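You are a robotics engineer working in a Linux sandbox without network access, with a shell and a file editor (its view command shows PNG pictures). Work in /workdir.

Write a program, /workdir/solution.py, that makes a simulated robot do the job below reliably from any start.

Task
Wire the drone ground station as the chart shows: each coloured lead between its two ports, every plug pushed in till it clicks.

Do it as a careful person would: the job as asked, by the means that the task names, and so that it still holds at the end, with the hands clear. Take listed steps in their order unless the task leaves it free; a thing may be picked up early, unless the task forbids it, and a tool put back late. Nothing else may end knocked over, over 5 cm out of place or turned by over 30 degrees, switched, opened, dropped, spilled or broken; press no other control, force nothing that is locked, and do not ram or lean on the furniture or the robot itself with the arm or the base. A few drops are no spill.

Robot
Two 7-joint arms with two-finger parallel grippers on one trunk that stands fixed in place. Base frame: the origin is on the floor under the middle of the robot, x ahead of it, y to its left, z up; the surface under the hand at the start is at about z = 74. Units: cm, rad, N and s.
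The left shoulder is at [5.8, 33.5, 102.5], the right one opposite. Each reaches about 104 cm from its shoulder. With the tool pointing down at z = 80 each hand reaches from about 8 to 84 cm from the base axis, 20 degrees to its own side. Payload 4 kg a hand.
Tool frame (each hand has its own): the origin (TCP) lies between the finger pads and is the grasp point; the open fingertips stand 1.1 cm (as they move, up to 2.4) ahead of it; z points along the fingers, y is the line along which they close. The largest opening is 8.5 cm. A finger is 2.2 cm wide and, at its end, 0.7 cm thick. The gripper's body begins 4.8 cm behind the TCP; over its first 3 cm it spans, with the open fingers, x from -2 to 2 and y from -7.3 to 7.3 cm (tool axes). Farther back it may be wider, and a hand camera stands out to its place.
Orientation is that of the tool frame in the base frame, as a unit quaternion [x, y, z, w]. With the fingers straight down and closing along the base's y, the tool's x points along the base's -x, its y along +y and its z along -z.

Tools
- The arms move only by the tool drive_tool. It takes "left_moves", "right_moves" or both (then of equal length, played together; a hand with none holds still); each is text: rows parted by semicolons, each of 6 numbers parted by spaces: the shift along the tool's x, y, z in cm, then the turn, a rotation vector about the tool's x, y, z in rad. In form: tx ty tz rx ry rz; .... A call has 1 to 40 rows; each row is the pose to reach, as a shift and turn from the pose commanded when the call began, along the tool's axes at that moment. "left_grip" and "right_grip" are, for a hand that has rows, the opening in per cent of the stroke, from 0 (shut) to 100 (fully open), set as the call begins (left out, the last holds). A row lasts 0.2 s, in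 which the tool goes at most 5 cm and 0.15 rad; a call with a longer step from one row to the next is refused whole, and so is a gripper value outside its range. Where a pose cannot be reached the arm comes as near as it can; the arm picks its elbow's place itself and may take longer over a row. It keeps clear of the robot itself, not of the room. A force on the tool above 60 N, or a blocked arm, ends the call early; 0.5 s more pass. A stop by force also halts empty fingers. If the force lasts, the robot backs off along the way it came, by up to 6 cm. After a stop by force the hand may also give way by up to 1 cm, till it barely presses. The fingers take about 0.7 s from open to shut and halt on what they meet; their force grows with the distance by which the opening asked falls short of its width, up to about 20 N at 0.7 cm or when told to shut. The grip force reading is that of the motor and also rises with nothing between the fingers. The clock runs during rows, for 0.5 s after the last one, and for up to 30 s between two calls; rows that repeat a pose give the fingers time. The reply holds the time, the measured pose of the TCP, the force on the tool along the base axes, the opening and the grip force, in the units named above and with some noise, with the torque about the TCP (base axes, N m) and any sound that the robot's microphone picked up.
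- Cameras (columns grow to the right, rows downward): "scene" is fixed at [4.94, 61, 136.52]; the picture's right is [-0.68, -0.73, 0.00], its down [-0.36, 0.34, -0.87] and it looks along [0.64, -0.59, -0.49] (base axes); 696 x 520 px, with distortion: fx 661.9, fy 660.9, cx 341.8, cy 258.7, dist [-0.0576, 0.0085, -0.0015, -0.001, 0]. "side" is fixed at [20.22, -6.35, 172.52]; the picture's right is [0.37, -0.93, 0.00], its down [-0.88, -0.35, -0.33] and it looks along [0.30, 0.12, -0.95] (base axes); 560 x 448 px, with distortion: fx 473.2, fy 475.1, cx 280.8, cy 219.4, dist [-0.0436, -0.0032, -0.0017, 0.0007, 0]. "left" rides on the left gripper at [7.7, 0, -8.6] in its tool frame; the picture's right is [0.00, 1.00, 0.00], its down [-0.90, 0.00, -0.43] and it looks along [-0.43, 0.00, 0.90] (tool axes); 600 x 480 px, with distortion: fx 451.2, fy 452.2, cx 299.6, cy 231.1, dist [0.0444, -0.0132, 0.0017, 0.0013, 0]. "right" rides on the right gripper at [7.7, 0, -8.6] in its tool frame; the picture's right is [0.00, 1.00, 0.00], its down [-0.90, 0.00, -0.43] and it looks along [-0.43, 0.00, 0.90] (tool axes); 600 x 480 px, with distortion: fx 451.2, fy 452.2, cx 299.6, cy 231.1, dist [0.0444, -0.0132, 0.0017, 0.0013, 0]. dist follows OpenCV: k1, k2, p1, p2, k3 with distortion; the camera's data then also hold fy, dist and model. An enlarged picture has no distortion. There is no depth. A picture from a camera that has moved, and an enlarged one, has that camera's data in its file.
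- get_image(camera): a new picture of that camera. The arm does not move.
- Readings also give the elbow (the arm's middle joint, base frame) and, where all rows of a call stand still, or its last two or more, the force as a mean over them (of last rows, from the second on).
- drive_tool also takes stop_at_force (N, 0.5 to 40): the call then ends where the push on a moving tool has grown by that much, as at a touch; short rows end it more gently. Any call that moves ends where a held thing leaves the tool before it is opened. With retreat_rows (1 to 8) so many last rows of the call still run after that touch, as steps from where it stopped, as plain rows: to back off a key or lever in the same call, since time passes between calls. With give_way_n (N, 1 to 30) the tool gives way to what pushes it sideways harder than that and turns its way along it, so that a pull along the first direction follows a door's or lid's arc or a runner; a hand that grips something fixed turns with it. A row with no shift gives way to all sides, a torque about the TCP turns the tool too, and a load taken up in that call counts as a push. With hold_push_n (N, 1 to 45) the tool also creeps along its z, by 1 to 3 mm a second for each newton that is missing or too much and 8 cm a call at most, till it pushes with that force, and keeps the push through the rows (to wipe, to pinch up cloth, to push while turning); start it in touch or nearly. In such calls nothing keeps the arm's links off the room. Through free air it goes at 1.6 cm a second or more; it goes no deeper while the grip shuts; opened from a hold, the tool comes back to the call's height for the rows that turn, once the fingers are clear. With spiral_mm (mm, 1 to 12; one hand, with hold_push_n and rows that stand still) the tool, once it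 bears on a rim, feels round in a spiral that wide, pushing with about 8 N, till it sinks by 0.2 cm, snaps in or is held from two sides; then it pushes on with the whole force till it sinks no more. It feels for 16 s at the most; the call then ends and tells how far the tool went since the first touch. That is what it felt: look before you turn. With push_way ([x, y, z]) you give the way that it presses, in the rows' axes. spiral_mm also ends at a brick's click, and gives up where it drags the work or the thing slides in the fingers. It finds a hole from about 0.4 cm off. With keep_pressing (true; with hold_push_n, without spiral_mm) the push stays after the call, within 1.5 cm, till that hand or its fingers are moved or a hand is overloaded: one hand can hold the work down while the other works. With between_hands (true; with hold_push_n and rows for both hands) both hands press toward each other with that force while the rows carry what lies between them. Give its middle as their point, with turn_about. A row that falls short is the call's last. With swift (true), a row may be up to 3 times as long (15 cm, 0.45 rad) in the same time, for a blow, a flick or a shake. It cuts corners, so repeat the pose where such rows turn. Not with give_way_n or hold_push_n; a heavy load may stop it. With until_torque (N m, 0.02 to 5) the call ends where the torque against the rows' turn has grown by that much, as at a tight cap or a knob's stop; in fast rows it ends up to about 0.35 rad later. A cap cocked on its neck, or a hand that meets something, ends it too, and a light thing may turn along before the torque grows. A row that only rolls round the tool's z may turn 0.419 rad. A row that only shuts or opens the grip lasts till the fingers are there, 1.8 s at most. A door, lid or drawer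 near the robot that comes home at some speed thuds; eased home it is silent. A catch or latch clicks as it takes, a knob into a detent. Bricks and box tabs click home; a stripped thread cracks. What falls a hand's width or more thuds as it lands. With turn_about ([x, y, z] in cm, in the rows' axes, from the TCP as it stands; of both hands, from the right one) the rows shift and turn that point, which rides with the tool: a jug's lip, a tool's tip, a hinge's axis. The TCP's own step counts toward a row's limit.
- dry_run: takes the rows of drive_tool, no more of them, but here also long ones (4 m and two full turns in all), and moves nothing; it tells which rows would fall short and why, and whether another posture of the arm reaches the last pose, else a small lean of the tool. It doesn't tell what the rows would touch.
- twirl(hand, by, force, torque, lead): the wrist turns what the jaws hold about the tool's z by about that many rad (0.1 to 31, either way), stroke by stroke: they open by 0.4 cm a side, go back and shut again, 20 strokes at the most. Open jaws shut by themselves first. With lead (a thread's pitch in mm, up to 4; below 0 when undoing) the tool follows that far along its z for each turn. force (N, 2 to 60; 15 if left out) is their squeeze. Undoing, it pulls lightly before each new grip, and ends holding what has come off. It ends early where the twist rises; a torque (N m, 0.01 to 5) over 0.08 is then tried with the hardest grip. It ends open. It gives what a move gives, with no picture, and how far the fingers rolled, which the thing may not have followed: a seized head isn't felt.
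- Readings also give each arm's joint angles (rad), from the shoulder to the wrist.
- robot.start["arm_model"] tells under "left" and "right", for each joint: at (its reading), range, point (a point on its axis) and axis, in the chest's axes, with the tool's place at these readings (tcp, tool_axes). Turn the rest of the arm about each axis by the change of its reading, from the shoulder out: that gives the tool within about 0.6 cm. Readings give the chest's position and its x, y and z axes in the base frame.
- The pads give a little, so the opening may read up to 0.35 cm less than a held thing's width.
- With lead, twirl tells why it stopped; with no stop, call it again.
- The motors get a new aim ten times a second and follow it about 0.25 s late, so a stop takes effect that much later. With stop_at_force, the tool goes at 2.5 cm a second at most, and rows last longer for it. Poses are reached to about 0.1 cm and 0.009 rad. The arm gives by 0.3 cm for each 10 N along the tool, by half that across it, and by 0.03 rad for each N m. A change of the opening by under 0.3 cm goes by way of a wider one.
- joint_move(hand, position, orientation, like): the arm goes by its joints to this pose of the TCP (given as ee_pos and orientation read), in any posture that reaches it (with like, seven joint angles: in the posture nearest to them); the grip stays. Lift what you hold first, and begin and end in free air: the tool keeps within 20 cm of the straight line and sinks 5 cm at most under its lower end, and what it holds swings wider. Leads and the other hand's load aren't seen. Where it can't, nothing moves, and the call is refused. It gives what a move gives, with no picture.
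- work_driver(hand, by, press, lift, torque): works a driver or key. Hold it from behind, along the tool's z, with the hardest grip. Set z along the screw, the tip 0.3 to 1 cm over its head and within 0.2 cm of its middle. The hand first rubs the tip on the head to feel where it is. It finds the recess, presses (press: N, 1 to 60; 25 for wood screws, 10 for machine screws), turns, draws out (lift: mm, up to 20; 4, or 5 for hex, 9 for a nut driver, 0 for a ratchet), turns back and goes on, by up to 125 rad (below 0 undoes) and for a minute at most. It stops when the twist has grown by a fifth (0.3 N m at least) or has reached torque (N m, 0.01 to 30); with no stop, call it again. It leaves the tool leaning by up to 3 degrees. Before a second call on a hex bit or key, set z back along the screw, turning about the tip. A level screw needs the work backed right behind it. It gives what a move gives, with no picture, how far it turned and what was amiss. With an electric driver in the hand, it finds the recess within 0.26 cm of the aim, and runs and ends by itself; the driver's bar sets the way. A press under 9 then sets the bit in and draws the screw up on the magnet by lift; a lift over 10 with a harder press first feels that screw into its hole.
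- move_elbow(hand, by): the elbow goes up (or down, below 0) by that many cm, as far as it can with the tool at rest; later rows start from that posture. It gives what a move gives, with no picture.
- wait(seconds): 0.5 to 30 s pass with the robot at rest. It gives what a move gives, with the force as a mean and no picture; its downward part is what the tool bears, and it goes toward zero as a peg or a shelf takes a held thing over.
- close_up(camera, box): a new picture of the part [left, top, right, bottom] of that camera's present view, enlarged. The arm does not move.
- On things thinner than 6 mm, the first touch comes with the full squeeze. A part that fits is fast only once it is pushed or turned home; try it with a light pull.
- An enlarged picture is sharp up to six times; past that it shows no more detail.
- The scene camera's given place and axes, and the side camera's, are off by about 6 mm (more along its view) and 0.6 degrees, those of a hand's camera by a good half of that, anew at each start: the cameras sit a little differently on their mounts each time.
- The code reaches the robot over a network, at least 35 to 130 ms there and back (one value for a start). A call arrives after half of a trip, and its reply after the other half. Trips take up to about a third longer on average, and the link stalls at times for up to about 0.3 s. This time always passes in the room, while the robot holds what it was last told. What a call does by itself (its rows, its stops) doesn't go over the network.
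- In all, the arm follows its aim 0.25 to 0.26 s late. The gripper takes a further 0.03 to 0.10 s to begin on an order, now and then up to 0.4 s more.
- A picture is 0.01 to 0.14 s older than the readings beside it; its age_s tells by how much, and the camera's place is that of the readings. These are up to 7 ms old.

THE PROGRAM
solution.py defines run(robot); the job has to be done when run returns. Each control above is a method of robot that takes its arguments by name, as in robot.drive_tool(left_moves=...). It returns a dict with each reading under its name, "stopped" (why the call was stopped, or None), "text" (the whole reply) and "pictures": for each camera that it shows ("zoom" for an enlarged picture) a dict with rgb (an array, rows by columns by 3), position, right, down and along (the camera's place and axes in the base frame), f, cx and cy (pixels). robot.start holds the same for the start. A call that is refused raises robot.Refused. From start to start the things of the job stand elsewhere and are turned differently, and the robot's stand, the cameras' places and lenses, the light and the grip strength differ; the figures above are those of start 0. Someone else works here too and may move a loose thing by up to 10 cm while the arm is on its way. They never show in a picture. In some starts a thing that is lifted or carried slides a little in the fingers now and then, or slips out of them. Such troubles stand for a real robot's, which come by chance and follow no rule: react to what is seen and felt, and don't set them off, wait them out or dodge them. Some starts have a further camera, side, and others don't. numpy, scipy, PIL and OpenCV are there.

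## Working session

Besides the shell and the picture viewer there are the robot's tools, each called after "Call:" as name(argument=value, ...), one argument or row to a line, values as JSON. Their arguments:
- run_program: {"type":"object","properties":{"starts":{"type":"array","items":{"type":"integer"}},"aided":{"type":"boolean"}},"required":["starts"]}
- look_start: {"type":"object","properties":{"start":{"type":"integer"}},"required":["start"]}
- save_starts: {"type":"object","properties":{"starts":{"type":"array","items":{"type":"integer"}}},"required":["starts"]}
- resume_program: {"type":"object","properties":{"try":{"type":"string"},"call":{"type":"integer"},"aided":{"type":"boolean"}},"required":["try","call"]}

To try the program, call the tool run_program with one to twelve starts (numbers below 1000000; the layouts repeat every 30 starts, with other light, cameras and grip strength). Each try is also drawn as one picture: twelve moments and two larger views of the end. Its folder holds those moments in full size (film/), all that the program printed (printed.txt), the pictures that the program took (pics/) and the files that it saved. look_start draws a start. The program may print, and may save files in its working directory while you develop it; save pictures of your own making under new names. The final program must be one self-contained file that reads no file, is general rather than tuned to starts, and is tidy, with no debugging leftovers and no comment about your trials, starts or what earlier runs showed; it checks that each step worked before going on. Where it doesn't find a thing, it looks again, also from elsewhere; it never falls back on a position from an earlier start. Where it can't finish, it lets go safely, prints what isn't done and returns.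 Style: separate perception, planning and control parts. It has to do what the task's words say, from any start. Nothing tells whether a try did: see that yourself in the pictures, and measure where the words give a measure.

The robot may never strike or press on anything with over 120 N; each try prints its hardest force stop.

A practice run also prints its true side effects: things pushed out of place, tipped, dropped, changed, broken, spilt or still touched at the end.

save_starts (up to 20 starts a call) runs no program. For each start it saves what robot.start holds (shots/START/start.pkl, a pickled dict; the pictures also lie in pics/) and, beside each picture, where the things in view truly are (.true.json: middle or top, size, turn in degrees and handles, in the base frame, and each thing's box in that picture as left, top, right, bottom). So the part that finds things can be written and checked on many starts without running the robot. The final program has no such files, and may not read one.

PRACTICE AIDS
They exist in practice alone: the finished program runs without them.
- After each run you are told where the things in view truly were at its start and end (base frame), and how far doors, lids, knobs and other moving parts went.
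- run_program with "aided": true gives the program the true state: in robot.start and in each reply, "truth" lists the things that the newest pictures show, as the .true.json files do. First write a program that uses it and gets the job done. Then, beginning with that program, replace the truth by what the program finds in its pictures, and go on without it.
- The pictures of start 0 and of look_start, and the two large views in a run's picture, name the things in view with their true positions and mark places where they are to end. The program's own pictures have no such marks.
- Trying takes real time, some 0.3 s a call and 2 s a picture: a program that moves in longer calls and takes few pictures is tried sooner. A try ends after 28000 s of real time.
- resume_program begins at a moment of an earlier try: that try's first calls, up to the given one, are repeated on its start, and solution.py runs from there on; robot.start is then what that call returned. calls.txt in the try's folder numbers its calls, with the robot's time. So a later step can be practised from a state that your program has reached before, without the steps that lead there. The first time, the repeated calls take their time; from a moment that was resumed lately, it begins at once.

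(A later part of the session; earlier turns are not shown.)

```bash
cd /workdir; cat src/e_control.py src/f_job.py
```

```text
# ---------------------------------------------------------------- control: one arm

PARKED = np.array([32.0, 58.0, 108.0])
FAST = {"step": 4.9, "turn_step": 0.14}


class Arm:
    """Moves one hand through poses given in the base frame, and keeps its latest readings."""

    def __init__(self, robot, side):
        self.robot, self.side = robot, side
        self.sign = SIDES[side]
        self.mount = np.zeros(6)
        self.heard_pop = False
        self.read(robot.start)
        self.aim = self.pose

    def read(self, reply):
        self.pose = Pose(np.array(reply[f"{self.side}_ee_pos"], float),
                         Rotation.from_quat(reply[f"{self.side}_orientation"]).as_matrix())
        self.force = np.array(reply[f"{self.side}_force"], float)
        self.joints = np.array(reply[f"{self.side}_joint angles"], float)
        self.width = reply[f"{self.side}_width"]
        return self.listen(reply)

    def listen(self, reply):
        self.sounds = " ".join(line for line in reply.get("text", "").splitlines() if line.startswith("heard"))
        self.heard_pop |= "pop" in self.sounds
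        return reply

    def rows_through(self, poses, step, turn_step):
        rows, last = [], self.aim
        for pose in poses:
            distance, angle = last.apart(pose)
            count = int(max(1, np.ceil(distance / step), np.ceil(angle / turn_step)))
            rows += [last.toward(pose, (k + 1) / count) for k in range(count)]
            last = pose
        return rows

    def as_text(self, rows):
        back = self.aim.inverse()
        steps = [back.carry(row) for row in rows]
        return "; ".join(" ".join(f"{value:.4f}" for value in np.r_[step.place, rotvec(step.axes)]) for step in steps)

    def move(self, *poses, step=3.5, turn_step=0.1, rest=1, opening=None, **options):
        """Goes through the poses in straight lines; returns the last reply."""
        rows = self.rows_through(poses, step, turn_step)
        rows += rows[-1:] * rest
        if opening is not None:
            options[f"{self.side}_grip"] = float(np.clip(100 * opening / STROKE, 0, 100))
        for first in range(0, len(rows), 40):
            part = rows[first:first + 40]
            reply = self.read(self.robot.drive_tool(**{f"{self.side}_moves": self.as_text(part)}, **options))
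            distance, angle = self.pose.apart(part[-1])
            astray = reply["stopped"] or "hold_push_n" in options or distance > 1.0 or angle > 0.06
            self.aim = self.pose if astray else part[-1]
            if reply["stopped"]:
                break
        return reply

    def reaches(self, *poses):
        """Whether the arm could go through these poses from where it is."""
        try:
            reply = self.listen(self.robot.dry_run(**{f"{self.side}_moves": self.as_text(poses)}))
        except self.robot.Refused:
            return False
        return "fall short" not in reply["text"]

    def is_at(self, pose):
        distance, angle = self.pose.apart(pose)
        return distance < 0.7 and angle < 0.05

    def settle(self):
        """Swings the elbow outward, where the wrist has most play, if it has drifted. The hand must be high up."""
        usual = postures(self.side, self.pose)[len(SWIVELS) // 2]
        if np.abs(self.joints - usual).max() > 0.7:
            with suppress(self.robot.Refused):
                self.read(self.robot.joint_move(hand=self.side, position=self.pose.place.tolist(), like=usual.tolist(),
                                                orientation=Rotation.from_matrix(self.pose.axes).as_quat().tolist()))
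            self.aim = self.pose

    def park(self):
        """Takes the hand up and out to its own side, out of the other arm's way."""
        parked = Pose(PARKED * [1, self.sign, 1], tool_axes(0, 0))
        for _ in range(2):
            if not self.is_at(parked):
                self.move(self.aim.shifted(max(PARKED[2] - 4 - self.aim.place[2], 0) * UP), parked, **FAST)
                self.settle()

    def look(self):
        return View(self.listen(self.robot.get_image(camera=self.side))["pictures"][self.side], self.mount)


# ---------------------------------------------------------------- control: the job

class CannotFinish(Exception):
    pass


class Job:
    def __init__(self, robot):
        self.arms = {side: Arm(robot, side) for side in SIDES}
        self.arm = self.arms["left"]
        self.station = self.wiring = self.overview = self.layout = None
        self.seated, self.clicked = {}, set()
        self.setbacks = []
        self.attempts = [0] * len(PORTS)

    def use(self, side):
        """Makes this the working arm; the other one waits out of the way."""
        if side != self.arm.side:
            self.arm.park()
            self.arm = self.arms[side]

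    def view_of(self, spot, yaw, lean, distance):
        """Points the working arm's camera, its fingers open, at a spot given in the station's axes."""
        station, arm = self.station, self.arm
        pose = looking_at(arm.side, station.to_base(spot), station.yaw + yaw, lean, distance)
        arm.move(pose, opening=STROKE, rest=2, **FAST)
        if arm.pose.apart(pose)[0] > 4:
            arm.park()
            arm.move(*self.high_way(arm, pose), rest=2, **FAST)
        elif pose.place[2] > station.table_z + 28:
            arm.settle()
        return arm.look()

    def sight(self, view=None):
        return Sight(view or self.arm.look(), self.station, self.arm.width)

    def sight_of(self, spot, lean, distance):
        """A look at a spot in the station's axes, with the other arm if the working one can't get there."""
        target = self.station.to_base(spot)

        def offside(side):
            pose = looking_at(side, target, self.station.yaw, lean, distance).carry(CAMERA)
            miss = np.linalg.norm(pose.place + distance * pose.axes[:, 2] - target)
            return miss + 4 * (side != self.arm.side) + max(-SIDES[side] * target[1] - 15, 0)

        self.use(min(SIDES, key=offside))
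        return self.sight(self.view_of(spot, 0, lean, distance))

    # ------------------------------------------------------------ getting ready

    def locate_station(self):
        for arm in self.arms.values():
            arm.park()
        for place, lean in (([38, 4, 112], 0.0), ([44, 12, 110], 0.3), ([40, -8, 110], 0.2), ([30, 15, 112], 0.0)):
            self.arm.move(Pose(np.array(place, float), tool_axes(0, lean)), opening=STROKE, rest=2, **FAST)
            self.station = find_station(self.arm.look())
            if self.station is not None:
                return
        raise CannotFinish("the boxes of the ground station were not found")

    def measure_ports(self):
        """Looks at the ports with both hands from several sides, which also tells how the cameras sit."""
        sightings = []
        for farther in (0, 4, -3):
            for side in (self.arm.side, "left" if self.arm.side == "right" else "right"):
                self.use(side)
                for along, yaw, lean, distance in ((15, 0.45, 0.45, 25), (14, 0, 0, 28), (2, 0, 0.5, 24), (2, -0.5, 0.15, 27)):
                    view = self.view_of([0, self.arm.sign * along - 1, PORT_HEIGHT], self.arm.sign * yaw, lean, distance + farther)
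                    found = [(port, find_port(view, self.station, port, 1.6)) for port in range(len(PORTS))]
                    sightings += [(side, view.picture, port, pixel) for port, pixel in found if pixel is not None]
            counts = [sum(sighting[0] == side for sighting in sightings) for side in SIDES]
            if min(counts) >= 6:
                station, mounts, miss = fit_station(sightings, self.station)
                log("calibration", counts, round(miss, 2), station.origin.round(2), sorted(s[2] for s in sightings))
                if miss < 0.6 and len({sighting[2] for sighting in sightings}) == len(PORTS):
                    self.station = station
                    for side, arm in self.arms.items():
                        arm.mount = mounts[side]
                    return
        raise CannotFinish("the ports could not be measured")

    def read_wiring(self):
        for along, lean, distance in ((0, 0.6, 48), (8, 0.7, 48), (-8, 0.7, 48), (0, 0.45, 40), (10, 0.8, 40), (-6, 0.85, 55)):
            view = self.view_of(np.add(CHART_MIDDLE, [0, along, 6]), 0, lean, distance)
            self.wiring = read_chart(view, self.station)
            if self.wiring is not None:
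                return
        raise CannotFinish("the chart could not be read")

    # ------------------------------------------------------------ choosing

    def survey(self):
        """The loose plugs; where some are missing it looks again, from elsewhere and from nearer."""
        wanted = {colour: 2 - list(self.seated.values()).count(colour) for colour in LEADS}
        plugs = {colour: [] for colour in LEADS}
        for number, (x, y, distance) in enumerate(((-9, 0, 47), (-9, 15, 34), (-9, -17, 34), (-19, 0, 44))):
            sight = self.sight_of([x, y - 1, 0], -0.15, distance)
            self.overview = self.overview if number else sight
            for colour, known in plugs.items():
                if sum(plug.score > 0.65 for plug in known) < wanted[colour]:
                    ranked = sorted(known + find_loose_plugs(sight, colour, self.seated), key=lambda plug: -plug.score)
                    known[:] = [plug for k, plug in enumerate(ranked)
                                if all(plug.pose.apart(other.pose)[0] > 1.5 for other in ranked[:k])][:wanted[colour]]
            if all(sum(plug.score > 0.65 for plug in plugs[colour]) == wanted[colour] for colour in LEADS):
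                break
        return [plug for known in plugs.values() for plug in known]

    def best_grasp(self, plugs):
        """The cheapest grasp that an arm can carry through, or None."""
        self.layout = Layout(self.station, self.wiring, self.seated, plugs)
        grasps, beyond = self.layout.grasps(), set()
        for grasp in grasps:
            grasp.cost += 0.4 * (grasp.side != self.arm.side)
            grasp.cost += sum(0.7 + 1.0 * (past.purpose == grasp.purpose) + 1.5 * (past.style == grasp.style)
                              for past in self.setbacks
                              if past.plug.colour == grasp.plug.colour and past.plug.pose.apart(grasp.plug.pose)[0] < 1.5)
        for grasp in sorted(grasps, key=lambda grasp: grasp.cost):
            key = (id(grasp.plug), grasp.side, grasp.purpose, tuple(grasp.pose.axes[:, 2].round(1)))
            if key in beyond:
                continue
            if grasp.side != self.arm.side:
                self.arm.park()
            arm = self.arms[grasp.side]
            path = self.high_way(arm, backed_off(grasp.pose, HOVER)) + [grasp.pose]
            if grasp.purpose == "plug in":
                path += [self.before_port(grasp.port, grasp.holding, gap, above) for gap, above in ((8, 2), (-1, 0))]
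            if arm.reaches(*path):
                return grasp
            beyond.add(key)
        return None

    def look_closer(self, grasp):
        """The plug of this grasp as it shows from near by, or None if it isn't there."""
        if grasp.purpose == "draw out":
            spot = self.station.to_own((grasp.plug.pose.place + grasp.pose.place) / 2)
            return find_plug_again(self.sight_of(spot, -0.2, 28), grasp.plug, self.seated)
        self.use(grasp.side)
        hover = backed_off(grasp.pose, HOVER)
        self.arm.move(*self.high_way(self.arm, hover), opening=grasp.opening, rest=2, **FAST)
        return find_plug_again(self.sight(), grasp.plug, self.seated) if self.arm.is_at(hover) else None

    def choose(self, plugs):
        """The next grasp, confirmed by a close look at its plug; None if there is none."""
        checked = set()
        while (grasp := self.best_grasp(plugs)) is not None:
            index = next(index for index, plug in enumerate(plugs) if plug is grasp.plug)
            look = (index, grasp.side, grasp.purpose == "draw out")
            if look in checked:
                return grasp
            checked.add(look)
            log("hover", describe(self, grasp))
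            plug = self.look_closer(grasp)
            if plug is None:
                self.setbacks.append(grasp)
                return None
            plugs = plugs[:index] + [plug] + plugs[index + 1:]
        return None

    def high_way(self, arm, pose):
        """A way there that stays above the boxes till it is over the goal."""
        distance, angle = arm.aim.apart(pose)
        if distance < 5 and angle < 0.5:
            return [pose]
        safe = self.station.table_z + 19
        return [point.shifted(max(safe - point.place[2], 0) * UP) for point in (arm.aim, pose)] + [pose]

    def before_port(self, port, held, gap, above):
        """Tool pose that has the held plug in line with its port, `gap` out from its seat."""
        return seated_pose(self.station, port, gap).shifted(above * UP).carry(held.inverse())

    # ------------------------------------------------------------ handling

    def holds(self, colour):
        return -0.4 < self.arm.width - 2 * LEADS[colour].half[1] < 0.2

    def let_go(self, opening):
        self.arm.move(self.arm.aim, opening=opening, rest=1)
        self.arm.move(backed_off(self.arm.aim, 4), backed_off(self.arm.aim, 8).shifted(6 * UP), step=3.0, rest=0)

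    def pinch(self, grasp):
        """Closes the fingers on the plug or its cable; if that fails, the hand ends empty and clear."""
        self.use(grasp.side)
        arm = self.arm
        arm.move(*self.high_way(arm, backed_off(grasp.pose, HOVER)), opening=grasp.opening, rest=0, **FAST)
        arm.move(backed_off(grasp.pose, 3.2), step=2.5, rest=1)
        sag = (arm.aim.place - arm.pose.place) * [1, 1, 0]
        arm.move(grasp.pose.shifted(sag), step=0.5, stop_at_force=5)
        short = arm.pose.place[2] - grasp.pose.place[2]
        if short < 0.7:
            arm.move(arm.aim, opening=0, rest=2)
            if 0.12 < arm.width < 0.9 if grasp.purpose == "draw out" else self.holds(grasp.plug.colour):
                log("picked", round(short, 2), arm.width)
                return True
        log("pick failed", round(short, 2), arm.width, arm.force)
        self.let_go(grasp.opening)
        return False

    def carry_to(self, colour, goal):
        self.arm.move(*carrying_way(self.station, colour, self.arm.aim, goal), step=2.5, turn_step=0.1, rest=1)

    def present(self, grasp, held):
        """Shows the held plug to the camera before its port. Returns how it sits now, and how clearly that showed."""
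        colour, lean = grasp.plug.colour, grasp.style[0]
        gap = 1.5 + 5.3 / np.tan(0.83 - lean) if colour in ("black", "red") else 6.5
        self.carry_to(colour, self.before_port(grasp.port, held, gap, 1.0))
        for farther in (3, 0):
            if not self.holds(colour):
                break
            seen = find_held_plug(self.sight(), colour, held)
            log("held", round(seen.score, 2), held.inverse().carry(seen.pose).place.round(2), rotvec(held.inverse().carry(seen.pose).axes).round(2), self.arm.force)
            if seen.score > 0.4:
                return seen.pose, True
            self.arm.move(self.arm.aim.shifted(-farther * self.station.inward), step=2.0)
        return held, False

    def can_plug_in(self, grasp, held):
        """Whether the plug, as it now sits in the fingers, can be brought to its port."""
        distance, angle = grasp.holding.apart(held)
        seating = self.before_port(grasp.port, held, 0, 0)
        snug = distance < 0.8 and angle < 0.35 or self.attempts[grasp.port] > 2
        room = clearance(self.station, seating, 2 * LEADS[grasp.plug.colour].half[1], [])
        return self.holds(grasp.plug.colour) and snug and room > 0.0 and self.arm.reaches(seating)

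    def push_home(self, force):
        """Feels for the port with the held plug and pushes it in; True if it clicks."""
        arm = self.arm
        way = (arm.aim.axes.T @ self.station.inward).round(4).tolist()
        arm.move(arm.aim, rest=2, hold_push_n=force, spiral_mm=5, push_way=way)
        return "snap" in arm.sounds and "pop" not in arm.sounds

    def plug_in(self, grasp, held, force):
        """Lines the held plug up and pushes it into its port; draws it back if it doesn't click."""
        arm, inward = self.arm, self.station.inward
        ready = self.before_port(grasp.port, held, LEADS[grasp.plug.colour].pin + 0.6, 0)
        arm.move(ready.shifted(-1.5 * inward), ready, step=1.6, rest=1)
        arm.move(arm.aim.shifted(ready.place - arm.pose.place), rest=0)
        if not self.holds(grasp.plug.colour):
            return False
        clicked = self.push_home(force)
        log("push", force, clicked, round((self.before_port(grasp.port, held, 0, 0).place - arm.pose.place) @ inward, 2), arm.force)
        if not clicked:
            arm.move(ready.shifted(-1.0 * inward), step=0.8, rest=0)
        return clicked

    def resting_goal(self, grasp):
        """Tool pose at which to leave the plug on the table."""
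        arm, bodies = self.arm, self.layout.bodies(grasp.plug)
        lifted = (grasp.plug.pose.place[2] - self.station.table_z - LEADS[grasp.plug.colour].half[2]) * UP
        holding = grasp.holding if grasp.purpose != "draw out" else grasp.pose.inverse().carry(grasp.plug.pose.shifted(-lifted))
        goals = (pose.carry(holding.inverse()) for pose in self.layout.resting_poses(grasp, self.overview))
        goals = (goal for goal in goals
                 if strain(arm.side, goal) < max(1.2, strain(arm.side, grasp.pose))
                 and clearance(self.station, goal, grasp.opening + 0.6, bodies) > 0.5)
        goal = next((goal for goal in islice(goals, 20) if arm.reaches(backed_off(goal, 4), goal)), grasp.pose)
        log("lay down", self.station.to_own(goal.carry(holding).place).round(1))
        return goal

    def lay_down(self, grasp):
        """Puts the held plug back on the table, where it can be taken well."""
        goal = self.resting_goal(grasp)
        self.carry_to(grasp.plug.colour, backed_off(goal, 3.5))
        self.arm.move(goal, step=0.5, stop_at_force=4)
        self.let_go(grasp.opening + 0.6)

    def draw_out(self, grasp):
        """Slides a plug along the table by its cable, and stops if it catches on something."""
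        arm, goal = self.arm, self.resting_goal(grasp)
        arm.move(arm.aim.shifted(0.7 * UP), rest=0)
        reply = arm.move(goal.shifted(0.7 * UP), step=0.5, stop_at_force=5)
        log("drawn", reply["stopped"], arm.force, arm.width)
        self.let_go(grasp.opening + 0.6)

    def handle(self, grasp):
        """Carries out one grasp: takes a plug to its port, or as far as it safely can."""
        arm, colour = self.arms[grasp.side], grasp.plug.colour
        self.setbacks.append(grasp)
        if not self.pinch(grasp):
            return
        if grasp.purpose == "draw out":
            self.draw_out(grasp)
            return
        held = Pose(arm.pose.inverse().carry(grasp.plug.pose).place * [1, 0, 1], grasp.holding.axes)
        arm.move(backed_off(arm.aim, 2.5), step=2.0, rest=0)
        self.attempts[grasp.port] += grasp.purpose == "plug in"
        for force in (22, 28) if grasp.purpose == "plug in" else ():
            held, clear = self.present(grasp, held)
            if not self.can_plug_in(grasp, held):
                break
            if self.plug_in(grasp, held, force):
                self.seated[grasp.port] = colour
                self.clicked.add(grasp.port)
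                print(f"{colour} plug clicked into {PORTS[grasp.port][0]}")
                self.let_go(grasp.opening)
                return
            if not clear:
                break
        if self.holds(colour):
            self.lay_down(grasp)
        else:
            log("lost")
            self.let_go(grasp.opening)

    def push_again(self, port, gap):
        """Takes a plug that has come loose in its port and pushes it home again."""
        colour = self.seated[port]
        self.use("left" if self.station.ports[port][1] > 0 else "right")
        arm, half = self.arm, LEADS[colour].half
        poses = (pinching(seated_pose(self.station, port, gap), half, lean, -0.15) for lean in (0.2, 0.45))
        pose = max(poses, key=lambda pose: min(clearance(self.station, pose, 2 * half[1] + 1.2, []), 1.0))
        arm.move(*self.high_way(arm, backed_off(pose, HOVER)), opening=2 * half[1] + 1.2, **FAST)
        arm.move(pose, step=0.5, stop_at_force=5)
        arm.move(arm.aim, opening=0, rest=2)
        log("push again", port, gap, arm.width, self.holds(colour) and self.push_home(24))
        self.let_go(2 * half[1] + 1.2)

    def check_ports(self):
        """Looks at the ports whose plugs have clicked; pushes in those that stand out and forgets those that are gone."""
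        for arm in self.arms.values():
            arm.heard_pop = False
        gaps = {}
        views = [(13.5, 0.0, 31), (-13.5, 0.0, 31)] + [(box[2], lean, 26) for lean in (-0.2, 0.15) for box in BOXES]
        for along, lean, distance in views:
            doubtful = [port for port in self.clicked if 0.45 < gaps.get(port, 1.0) < np.inf]
            if any(abs(PORTS[port][2] - along) < (12 if distance > 30 else 4) for port in doubtful):
                sight = self.sight_of([-1.5, along, PORT_HEIGHT], lean, distance)
                found = {port: gap_at_port(sight, self.wiring[port], port)
                         for port in doubtful if abs(PORTS[port][2] - along) < 12}
                gaps.update({port: gap for port, gap in found.items() if gap is not None})
        log("check", {p: round(float(g), 2) for p, g in gaps.items()}, DBG); DBG.clear()
        self.seated = {port: self.wiring[port] for port in self.clicked
                       if gaps.get(port, 0 if port in self.seated else np.inf) < np.inf}
        for port in self.seated:
            if gaps.get(port, 0) > 0.45:
                self.push_again(port, gaps[port])

    def wire_up(self):
        self.locate_station()
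        self.measure_ports()
        self.read_wiring()
        dump(self)
        idle = 0
        for _ in range(24):
            plugs = self.survey()
            log("survey", " | ".join(describe_plug(self, plug) for plug in plugs))
            grasp = self.choose(plugs)
            idle = idle + 1 if grasp is None else 0
            if grasp is not None:
                log("take", describe(self, grasp))
                self.handle(grasp)
            if len(self.seated) == len(PORTS) or idle == 2 or any(arm.heard_pop for arm in self.arms.values()):
                self.check_ports()
            if len(self.seated) == len(PORTS):
                return
            if idle > 3:
                raise CannotFinish("no way was found to take the remaining plugs")
        raise CannotFinish("too many attempts failed")


def run(robot):
    robot = dev_robot(robot)
    job = Job(robot)
    try:
        job.wire_up()
        print("All eight plugs are in.")
    except (CannotFinish, robot.Refused) as trouble:
        missing = [name for port, (name, _, _) in enumerate(PORTS) if port not in job.seated]
        print(f"Not done: {trouble}. Still without a plug: {', '.join(missing)}.")
    job.arm.park()
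```

```bash
cd /workdir; cat src/b_wiring.py src/c_plugs.py
```

```text
# ---------------------------------------------------------------- perception: the chart

CHART_MIDDLE, CHART_TILT = [19.0, 2.0, 14.0], 0.35


def wire_colour(red, green, blue):
    """The lead that a line on the chart stands for, from its colour as a share of the paper's."""
    if blue > 0.7:
        return "white"
    if red - blue < 0.25:
        return "black"
    return "yellow" if green > 0.55 * red else "red"


def read_chart(view, station):
    """The lead's colour for each port, from the lines that leave the chart's panels; None if that isn't clear."""
    upward = station.axes @ [np.sin(CHART_TILT), 0, np.cos(CHART_TILT)]
    pixels = view.project(grid(station.to_base(CHART_MIDDLE), -station.left, -upward, 40, 18, 0.1))
    chart = sample(view.rgb, pixels)
    boxes = sample(view.cover(station.box_solids()), pixels) > 0
    masks, panels = box_colour_masks(chart), []
    for _, colour, *_ in BOXES[:3]:
        blobs, _ = ndimage.label(ndimage.binary_opening(masks[colour], np.ones((3, 3))))
        sizes = np.bincount(np.where(np.isin(blobs, blobs[boxes]), 0, blobs).ravel(), minlength=2)[1:]
        if sizes.max() < 500:
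            return None
        panels.append(np.argwhere(blobs == 1 + np.argmax(sizes))[:, ::-1])
    middles = np.array([cv2.minAreaRect(panel.astype(np.float32))[0] for panel in panels])
    pitch = np.linalg.norm(middles[2] - middles[0]) / 2
    if pitch < 40 or np.any(np.diff(middles[:, 0]) < 0.7 * pitch):
        return None
    down = (middles[2] - middles[0])[::-1] * [-1, 1] / (2 * pitch)
    feet = [middle + (((panel - middle) @ down).max() + 0.08 * pitch) * down for panel, middle in zip(panels, middles)]
    line = np.mean(feet, axis=0) + np.arange(-1.48, 2.9, 0.005)[:, None] * (feet[2] - feet[0]) / 2
    colours = sample(chart.astype(np.float32), line + np.arange(-2, 3)[:, None, None] * down).mean(axis=0)
    colours /= ndimage.percentile_filter(colours, 70, size=(120, 1)) + 1e-3
    runs, count = ndimage.label(ndimage.binary_closing(colours.min(axis=1) < 0.85, np.ones(24)))
    wiring = [wire_colour(*colours[int(np.flatnonzero(runs == k + 1).mean())]) for k in range(count)][:len(PORTS)]
    if any(wiring.count(colour) != 2 for colour in LEADS):
        return None
    return wiring if all(LEADS[colour].socket == port[1] for colour, port in zip(wiring, PORTS)) else None

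# ---------------------------------------------------------------- perception: leads and plugs

def fingertip(opening):
    """How far the fingertips stand ahead of the TCP at this opening."""
    return np.interp(opening, [0, 1.4, 2.1, 3.4, 6.0, 8.5], [2.4, 2.39, 2.36, 2.28, 1.9, 1.1])


def finger_blocks(opening):
    """The pads and the links of both fingers, as (low, high) corners in the tool frame."""
    tip, half = fingertip(opening), opening / 2
    right = [([-1.1, half, tip - 3.8], [1.1, half + 0.75, tip]),
             ([-0.8, half + 0.7, tip - 3.8], [0.8, half + 1.5, tip - 0.3]),
             ([-2.0, half + 0.3, -5.5], [2.0, half + 2.9, tip - 4.3])]
    return right + [([low[0], -high[1], low[2]], [high[0], -low[1], high[2]]) for low, high in right]


class Sight:
    """A hand camera's view, read for the leads: how much each pixel looks like each lead, and what is hidden."""

    def __init__(self, view, station, opening):
        self.view, self.station = view, station
        self.tool = view.given.carry(CAMERA.inverse())
        self.fingers = view.cover([self.tool.place + box_corners(*block) @ self.tool.axes.T
                                   for block in finger_blocks(opening)])
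        self.boxes = view.cover(station.box_solids())
        smooth = cv2.GaussianBlur(view.rgb.astype(np.float32), (0, 0), 0.6)
        floor = view.project(grid(station.to_base([-14, 0, 0]), station.left, station.inward, 28, 13, 0.4))
        seen = view.shows(floor) & (sample(self.fingers | self.boxes, floor) == 0)
        table = np.median(sample(smooth, floor)[seen] if seen.sum() > 50 else smooth.reshape(-1, 3), axis=0)
        relative = (smooth + 4) / (table + 4)
        red, green, blue = np.moveaxis(np.log(relative), -1, 0)
        light, warm = (red + green + blue) / 3, red - blue
        hue = (green - blue) / np.maximum(warm, 0.1)
        vivid = ramp(warm, 0.5, 0.9) * ramp(red, -1.3, -0.9)
        self.ink = {
            "red": vivid * ramp(hue, 0.42, 0.3),
            "yellow": vivid * ramp(hue, 0.6, 0.68),
            "white": ramp(light + 1.5 * warm, 0.25, 0.6) * ramp(light, -0.7, -0.4) * ramp(warm, 0.8, 0.55),
            "black": ramp(1.5 * np.minimum(warm, 0.2) - light, 0.4, 0.9) * (1 - vivid),
        }
        self.bare = np.maximum(ramp(warm, 0.18, 0.08) * ramp(light, -1.3, -1.0), vivid * ramp(np.abs(hue - 0.5), 0.1, 0.2))
        self.off_table = self.beyond((np.abs(warm) < 0.1) & (np.abs(light + 0.2) < 0.5))
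        self.tone = {"red": relative @ np.float32([1, -1, 0]), "yellow": relative @ np.float32([0.5, 0.5, -1]),
                     "white": 2.5 * np.minimum(warm, 0.6) + 0.4 * light, "black": relative @ np.float32([0, -0.5, -0.5])}

    def beyond(self, plain):
        """Mask of all that lies outside the table top, whose plain parts are given."""
        patches, _ = ndimage.label(ndimage.binary_opening(plain & ((self.fingers | self.boxes) == 0), np.ones((7, 7))))
        sizes = np.bincount(patches.ravel())
        points = np.argwhere((patches > 0) & (sizes[patches] > 0.01 * plain.size))[:, ::-1]
        mask = np.ones(plain.shape, np.uint8)
        return cv2.fillConvexPoly(mask, cv2.convexHull(points.astype(np.int32)), 0) if len(points) else mask

    def under_others(self, colour):
        """How much each pixel shows a bright lead of another colour, which may lie over this one."""
        return 0.8 * np.max([self.ink[other] for other in ("red", "yellow", "white") if other != colour], axis=0)


EDGES = [(axis, one, two) for axis in range(3) for one in (-1, 1) for two in (-1, 1)]


def outline(kind, eyes, count):
    """The outline of a plug's body as seen from each of `eyes`, all in the plug's own frame.

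    Returns points and outward normals (eyes, points, 3), and weights that are zero where a point
    is not on the outline or where the pin or the cable stands behind it.
    """
    core = kind.half - ROUNDING
    points, normals, weights = [], [], []
    for axis, one, two in EDGES:
        first, second = (axis + 1) % 3, (axis + 2) % 3
        along, outward = np.eye(3)[axis], one * np.eye(3)[first] + two * np.eye(3)[second]
        line = outward * core + np.linspace(-0.85, 0.85, count)[:, None] * core[axis] * along
        normal = np.cross(along, outward * core - eyes)
        normal *= np.sign(normal @ outward)[:, None] / (np.linalg.norm(normal, axis=1, keepdims=True) + 1e-9)
        shown = (one * eyes[:, first] > core[first]) != (two * eyes[:, second] > core[second])
        toward = eyes / np.linalg.norm(eyes, axis=1, keepdims=True)
        length = core[axis] * np.sqrt(np.maximum(1 - toward[:, axis] ** 2, 0))
        points.append(line + ROUNDING * normal[:, None])
        normals.append(np.repeat(normal[:, None], count, 1))
        weights.append(np.repeat((shown * length)[:, None], count, 1))
    points, normals, weights = (np.concatenate(part, 1) for part in (points, normals, weights))
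    rays = points + 0.15 * normals - eyes[:, None]
    rays /= np.linalg.norm(rays, axis=2, keepdims=True)
    stubs = [([-BODY_HALF - back, 0, 0], 0.48) for back in (0.3, 0.8, 1.3, 1.9)]
    stubs += [([BODY_HALF + share * kind.pin, side * max(kind.half[1] - 0.6, 0), 0], 0.3)
              for share in (0.4, 0.8) for side in (-1, 0, 1)]
    for middle, radius in stubs:
        offset = np.array(middle) - eyes
        weights = weights * ((offset ** 2).sum(1)[:, None] - np.einsum("epk,ek->ep", rays, offset) ** 2 > radius ** 2)
    return points, normals, weights


def plug_scores(sight, colour, places, axes, hidden):
    """For many poses, how well the picture shows a plug of this colour there: about 1 if it does."""
    view, ink = sight.view, sight.ink[colour]
    points, normals, weights = outline(LEADS[colour], np.einsum("ekj,ek->ej", axes, view.position - places), 5)

    def read(local):
        pixels = view.project(places[:, None] + np.broadcast_to(local, (len(places),) + local.shape[-2:]) @ axes.mT)
        return sample(ink, pixels), (1 - sample(hidden, pixels)) * view.shows(pixels)

    def mean(values, seen, doubt):
        return (values * seen).sum(1) / (seen.sum(1) + doubt)

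    (inner, inner_seen), (outer, outer_seen) = read(points - 0.2 * normals), read(points + 0.25 * normals)
    if colour != "black":
        outer_seen = np.maximum(outer_seen, 1 - outer)
    edge = mean(inner - outer, weights * inner_seen * outer_seen, 1.5)
    body = mean(*read(grid(np.zeros(3), *np.eye(3)[:2], 1.0, 0.4, 0.4).reshape(-1, 3)), 1.0)
    tail = np.array([[BODY_HALF + back, 0, 0] for back in (0.9, 1.3, 1.7, 2.1)])
    return 0.55 * edge + 0.3 * body + 0.15 * (mean(*read(-tail), 0.5) - mean(*read(tail + [0.6, 0, 0]), 0.5))


def fit_plug(sight, colour, guess, hidden):
    """The pose on the table, near `guess`, whose outline lies on the picture's edges."""
    view, values = sight.view, np.zeros(3)
    scale = view.focal[0] / np.linalg.norm(guess.place - view.position)

    def pose_at(trial):
        return guess.carry(Pose(np.array([trial[0], trial[1], 0.0]), turned(0.5 * trial[2])))

    for reach in (0.45, 0.25, 0.12):
        pose = pose_at(values)
        points, normals, weights = (part[0] for part in outline(
            LEADS[colour], ((view.position - pose.place) @ pose.axes)[None], 10))
        points, normals, weights = points[weights > 0], normals[weights > 0], weights[weights > 0]
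        pixels = view.project(pose.place + points @ pose.axes.T)
        ways = view.project(pose.place + (points + 0.1 * normals) @ pose.axes.T) - pixels
        ways /= np.linalg.norm(ways, axis=1, keepdims=True)
        offsets = np.arange(-np.ceil(reach * scale) - 4, np.ceil(reach * scale) + 4.1, 0.5)
        probes = pixels[:, None] + offsets[:, None] * ways[:, None]
        tone, ink = sample(sight.tone[colour], probes), sample(sight.ink[colour], probes)
        seen = (1 - sample(hidden, probes)) * view.shows(probes)
        drop = (tone[:, 3:-7] + tone[:, 4:-6] - tone[:, 6:-4] - tone[:, 7:-3]) / 2
        gate = ink[:, :-10] * seen[:, :-10] * (seen[:, 10:] if colour == "black" else 1.05 - ink[:, 10:])
        best = np.argmax(drop * gate, axis=1)
        rows = np.arange(len(best))
        near = np.abs(np.arange(drop.shape[1]) - best[:, None]) <= 4
        heft = np.maximum(drop - 0.5 * drop[rows, best][:, None], 0) * near + 1e-9
        found = pixels + ways * ((heft * offsets[5:-5]).sum(1) / heft.sum(1))[:, None]
        trust = np.sqrt(weights * ramp((drop * gate)[rows, best], 0.04, 0.15)) / 2.0

        def residuals(trial):
            moved = pose_at(trial)
            misses = ((view.project(moved.place + points @ moved.axes.T) - found) * ways).sum(1)
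            return np.r_[trust * misses / (1 + (misses / (0.3 * reach * scale + 0.5)) ** 2) ** 0.25 / 0.3, trial]

        values = least_squares(residuals, values, max_nfev=12).x
    return pose_at(values)


@dataclass
class Plug:
    colour: str
    pose: Pose
    score: float
    sights: tuple = ()
    cable: np.ndarray = None

    @property
    def heading(self):
        return np.arctan2(self.pose.axes[1, 0], self.pose.axes[0, 0])


def seated_pose(station, port, gap=0.0):
    """Pose of a plug whose body stands `gap` before the front of its port."""
    return Pose(station.ports[port] - (BODY_HALF + gap) * station.inward, station.axes)


def body_corners(colour, pose, margin=0.0):
    half = LEADS[colour].half + margin
    return pose.place + box_corners(-half - [0.8, 0, 0], half) @ pose.axes.T


SLIDING = np.array([0.2, 0.5, 0.3])


def trace_cable(sight, colour, pose, hidden):
    """The first hand's length of the cable behind a plug.

    Returns rows of (x, y, z, heading, how clearly a thin line of its colour shows), and that clarity near the plug.
    """
    spot = pose.place - BOOT_END * pose.axes[:, 0] - 0.3 * UP
    heading = np.arctan2(-pose.axes[1, 0], -pose.axes[0, 0])
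    points, shown = [], []
    for _ in range(18):
        bends = np.linspace(-0.6, 0.6, 13)
        ahead = np.c_[np.cos(heading + bends), np.sin(heading + bends), 0 * bends][:, None]
        ray = spot + np.array([0.4, 0.8, 1.2, 1.6])[:, None] * ahead
        pixels = [sight.view.project(ray + side * np.cross(UP, ahead)) for side in (0, -0.7, 0.7)]
        middle, one, other = (sample(sight.ink[colour], part) for part in pixels)
        seen = (1 - sample(hidden, pixels[0])) * sight.view.shows(pixels[0])
        line = (np.maximum(middle - np.maximum(one, other), 0) * seen).mean(axis=1)
        best = np.argmax(line - 0.5 * bends ** 2)
        spot, heading = ray[best, 1], heading + bends[best]
        points.append([*spot, heading, line[best]])
        shown.append(seen[best].mean())
    points = np.array(points)
    return points, points[:7, 4].sum() / (sum(shown[:7]) + 0.5)


def judge_plug(sight, colour, pose, hidden):
    """The plug that fits near this pose, scored by its outline, by its cable and by the bare table round it."""
    for _ in range(2):
        pose = fit_plug(sight, colour, pose, hidden)
    cable, clear = trace_cable(sight, colour, pose, hidden)
    ring = sight.view.project(pose.place + np.array([turned(yaw) @ [2.4, 0, -0.5] for yaw in np.arange(0, 6.2, 0.2)]))[None]
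    shown = sight.view.shows(ring) & (sample(sight.fingers | sight.boxes, ring) == 0)
    on_table = (np.sum(sample(sight.bare, ring) * shown) + 1) / (shown.sum() + 1)
    before_boxes = sight.station.to_own(pose.place)[0] < -0.4
    score = plug_scores(sight, colour, pose.place[None], pose.axes[None], hidden)[0]
    return Plug(colour, pose, score * ramp(clear, 0.05, 0.5) * ramp(on_table, 0.3, 0.6) * before_boxes, (sight,), cable)


def lying_plug_near(sight, colour, spot, reach, yaws, hidden):
    """The plug that best fits the picture within `reach` of a spot on the table, at one of these headings."""
    spots = grid(spot, *np.eye(3)[:2], reach, reach, 0.3).reshape(-1, 3)
    turns = np.array([turned(yaw) for yaw in yaws])
    places, axes = np.repeat(spots, len(turns), 0), np.tile(turns, (len(spots), 1, 1))
    scores = plug_scores(sight, colour, places, axes, hidden)
    best = np.argmax(scores)
    other_way = np.argmax(scores - 9 * (axes[:, :, 0] @ axes[best, :, 0] > 0))
    plugs = [judge_plug(sight, colour, Pose(places[index], axes[index]), hidden) for index in {best, other_way}]
    return max(plugs, key=lambda plug: plug.score)


def unseen_mask(sight, seated):
    """Pixels in which no loose plug can show. `seated` maps ports to the colours of the plugs in them."""
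    plugged = [body_corners(colour, seated_pose(sight.station, port), 0.15) for port, colour in seated.items()]
    return (sight.fingers | sight.boxes | sight.off_table | sight.view.cover(plugged)).astype(np.float32)


def find_loose_plugs(sight, colour, seated):
    """The plugs of one colour that lie on the table, the clearest first."""
    station, unseen = sight.station, unseen_mask(sight, seated)
    hidden = np.maximum(unseen, sight.under_others(colour))
    floor = grid(station.to_base([-17, 0, LEADS[colour].half[2]]), station.left, station.inward, 40, 21, 0.1)
    pixels = sight.view.project(floor)
    ink = sample(sight.ink[colour] * (1 - unseen), pixels)
    shown = np.maximum(1 - 0.7 * cv2.GaussianBlur(sample(hidden, pixels), (0, 0), 5.5), 0.6)
    mass, wide = cv2.GaussianBlur(ink, (0, 0), 5.5) / shown, cv2.GaussianBlur(ink, (0, 0), 20)
    tops = np.argwhere((mass == ndimage.maximum_filter(mass, 15)) & (mass > 0.45) & (mass - wide > 0.22))
    plugs = []
    for row, column in sorted(tops, key=lambda top: (wide - mass)[tuple(top)])[:8]:
        if all(np.linalg.norm(floor[row, column] - plug.pose.place) > 1.5 for plug in plugs):
            found = lying_plug_near(sight, colour, floor[row, column], 0.9, np.arange(24) * np.pi / 12, hidden)
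            if found.score > 0.45 and all(found.pose.apart(plug.pose)[0] > 1.2 for plug in plugs):
                plugs.append(found)
    return sorted(plugs, key=lambda plug: -plug.score)


def find_plug_again(sight, plug, seated):
    """The same plug in a new view, or None if it no longer lies where it lay.

    If the two lines of sight meet above the table, the plug rests on something or hangs from its cable.
    """
    hidden = np.maximum(unseen_mask(sight, seated), sight.under_others(plug.colour))
    level = np.r_[plug.pose.place[:2], sight.station.table_z + LEADS[plug.colour].half[2]]
    first = plug.sights[0].view
    before = first.on_plane(first.project(plug.pose.place), level)
    found = lying_plug_near(sight, plug.colour, level, 1.5, plug.heading + np.linspace(-0.3, 0.3, 5), hidden)
    if found.score < 0.45:
        return None
    old, new = (way / way[2] for way in (first.position - before, sight.view.position - found.pose.place))
    apart = before - found.pose.place
    height = apart @ (new - old) / max((new - old) @ (new - old), 0.2)
    if height > 0.35 and np.linalg.norm(apart - height * (new - old)) < 0.5:
        found.pose = found.pose.shifted(height * new)
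    found.sights = (plug.sights[0], sight)
    return found


def gap_at_port(sight, colour, port):
    """How far the plug in a port stands out from its seat: infinite if there is none, None if this view can't tell."""
    if find_port(sight.view, sight.station, port, 0.3) is not None:
        return np.inf
    hidden = np.maximum(sight.fingers, sight.under_others(colour))
    gaps = np.arange(-0.3, 1.6, 0.05)
    places = np.array([seated_pose(sight.station, port, gap).place for gap in gaps])
    pixels = sight.view.project(places[None, 6:30])
    in_view = np.mean(sight.view.shows(pixels, 15) * (1 - sample(hidden, pixels))) > 0.8
    if colour == "black":
        hidden = np.maximum(hidden, sight.boxes)
    scores = plug_scores(sight, colour, places, np.tile(sight.station.axes, (len(gaps), 1, 1)), hidden)
    DBG.append((port, round(float(scores.max()), 2), round(float(gaps[np.argmax(scores)]), 2), bool(in_view)))
    if not in_view or 0.2 < scores.max() < 0.45:
        return None
    return gaps[np.argmax(scores)] if scores.max() > 0.2 else np.inf


def find_held_plug(sight, colour, usual):
    """The plug between the fingers, with its pose in the tool frame; `usual` is where it was last known to be.

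    The pads leave it free only to slide and to pitch, which the camera sees as three steps along its
    picture's middle: the end of the boot, and the rear and the front of the body. Places in that
    plane are complex numbers here, along the plug plus i times upward.
    """
    half, frame = LEADS[colour].half, sight.tool.carry(usual)
    eye = (sight.view.position - frame.place) @ frame.axes @ [1, 0, 1j]
    core = (box_corners(ROUNDING - half, half - ROUNDING) @ [1, 0, 1j])[[0, 1, 4, 5]]
    offsets = np.arange(-4.5, 3.5, 0.02)

    def steps_at(along, up, pitch):
        """How far from the usual middle, across the line of sight, the three steps show."""
        def across(points):
            placed = (along + 1j * up)[..., None] + points * np.exp(-1j * pitch)[..., None]
            return abs(eye) * np.angle(1 - placed / eye)
        body, boot = across(core), across(np.array([-0.15j, 0.15j]) - BOOT_END)
        return np.array([boot.min(axis=-1), body.min(axis=-1) - ROUNDING, body.max(axis=-1) + ROUNDING])

    def evidence(inner, outer, farther, sign):
        """How sharply the plug's colour ends at each offset, in a strip on both sides of its middle."""
        line = eye * (1 - (1 + farther / abs(eye)) * np.exp(1j * offsets / abs(eye)))
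        sides = np.outer([-1, 1], np.linspace(inner, outer, 4)).ravel()
        points = np.stack(np.broadcast_arrays(line.real[:, None], sides, line.imag[:, None]), -1)
        tone = sample(sight.tone[colour], sight.view.project(frame.place + points @ frame.axes.T)).mean(axis=1)
        return np.maximum(-sign * ndimage.gaussian_filter1d(tone, 2.5, order=1) * 8, 0)

    drops = [evidence(0.25, 0.3, -1.5, -1), evidence(0.44, half[1] - 0.13, -0.4, -1), evidence(0.0, half[1] - 0.25, 0.4, 1)]
    trials = np.array(np.meshgrid(np.arange(-0.8, 0.81, 0.1), np.arange(-1.4, 1.0, 0.04), np.arange(-1.1, 0.6, 0.04))).reshape(3, -1)
    clear = np.array([np.interp(step, offsets, drop / (drop + 0.2)) for step, drop in zip(steps_at(*trials), drops)])
    best = np.argmax([0.6, 1.0, 1.0] @ clear - 0.12 * np.linalg.norm(trials.T / SLIDING, axis=1))
    hefts = [np.maximum(drop - 0.5 * np.interp(step, offsets, drop), 0) * (np.abs(offsets - step) < 0.12) + 1e-9
             for step, drop in zip(steps_at(*trials[:, best]), drops)]
    seen = np.array([heft @ offsets / heft.sum() for heft in hefts])
    trust = ramp(clear[:, best], 0.1, 0.4) / [0.05, 0.03, 0.03]
    along, up, pitch = least_squares(
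        lambda values: np.r_[trust * (steps_at(*values) - seen), values / SLIDING], trials[:, best]).x
    return Plug(colour, usual.carry(Pose(np.array([along, 0, up]), turned(0, pitch))), clear[1:, best].min())
```

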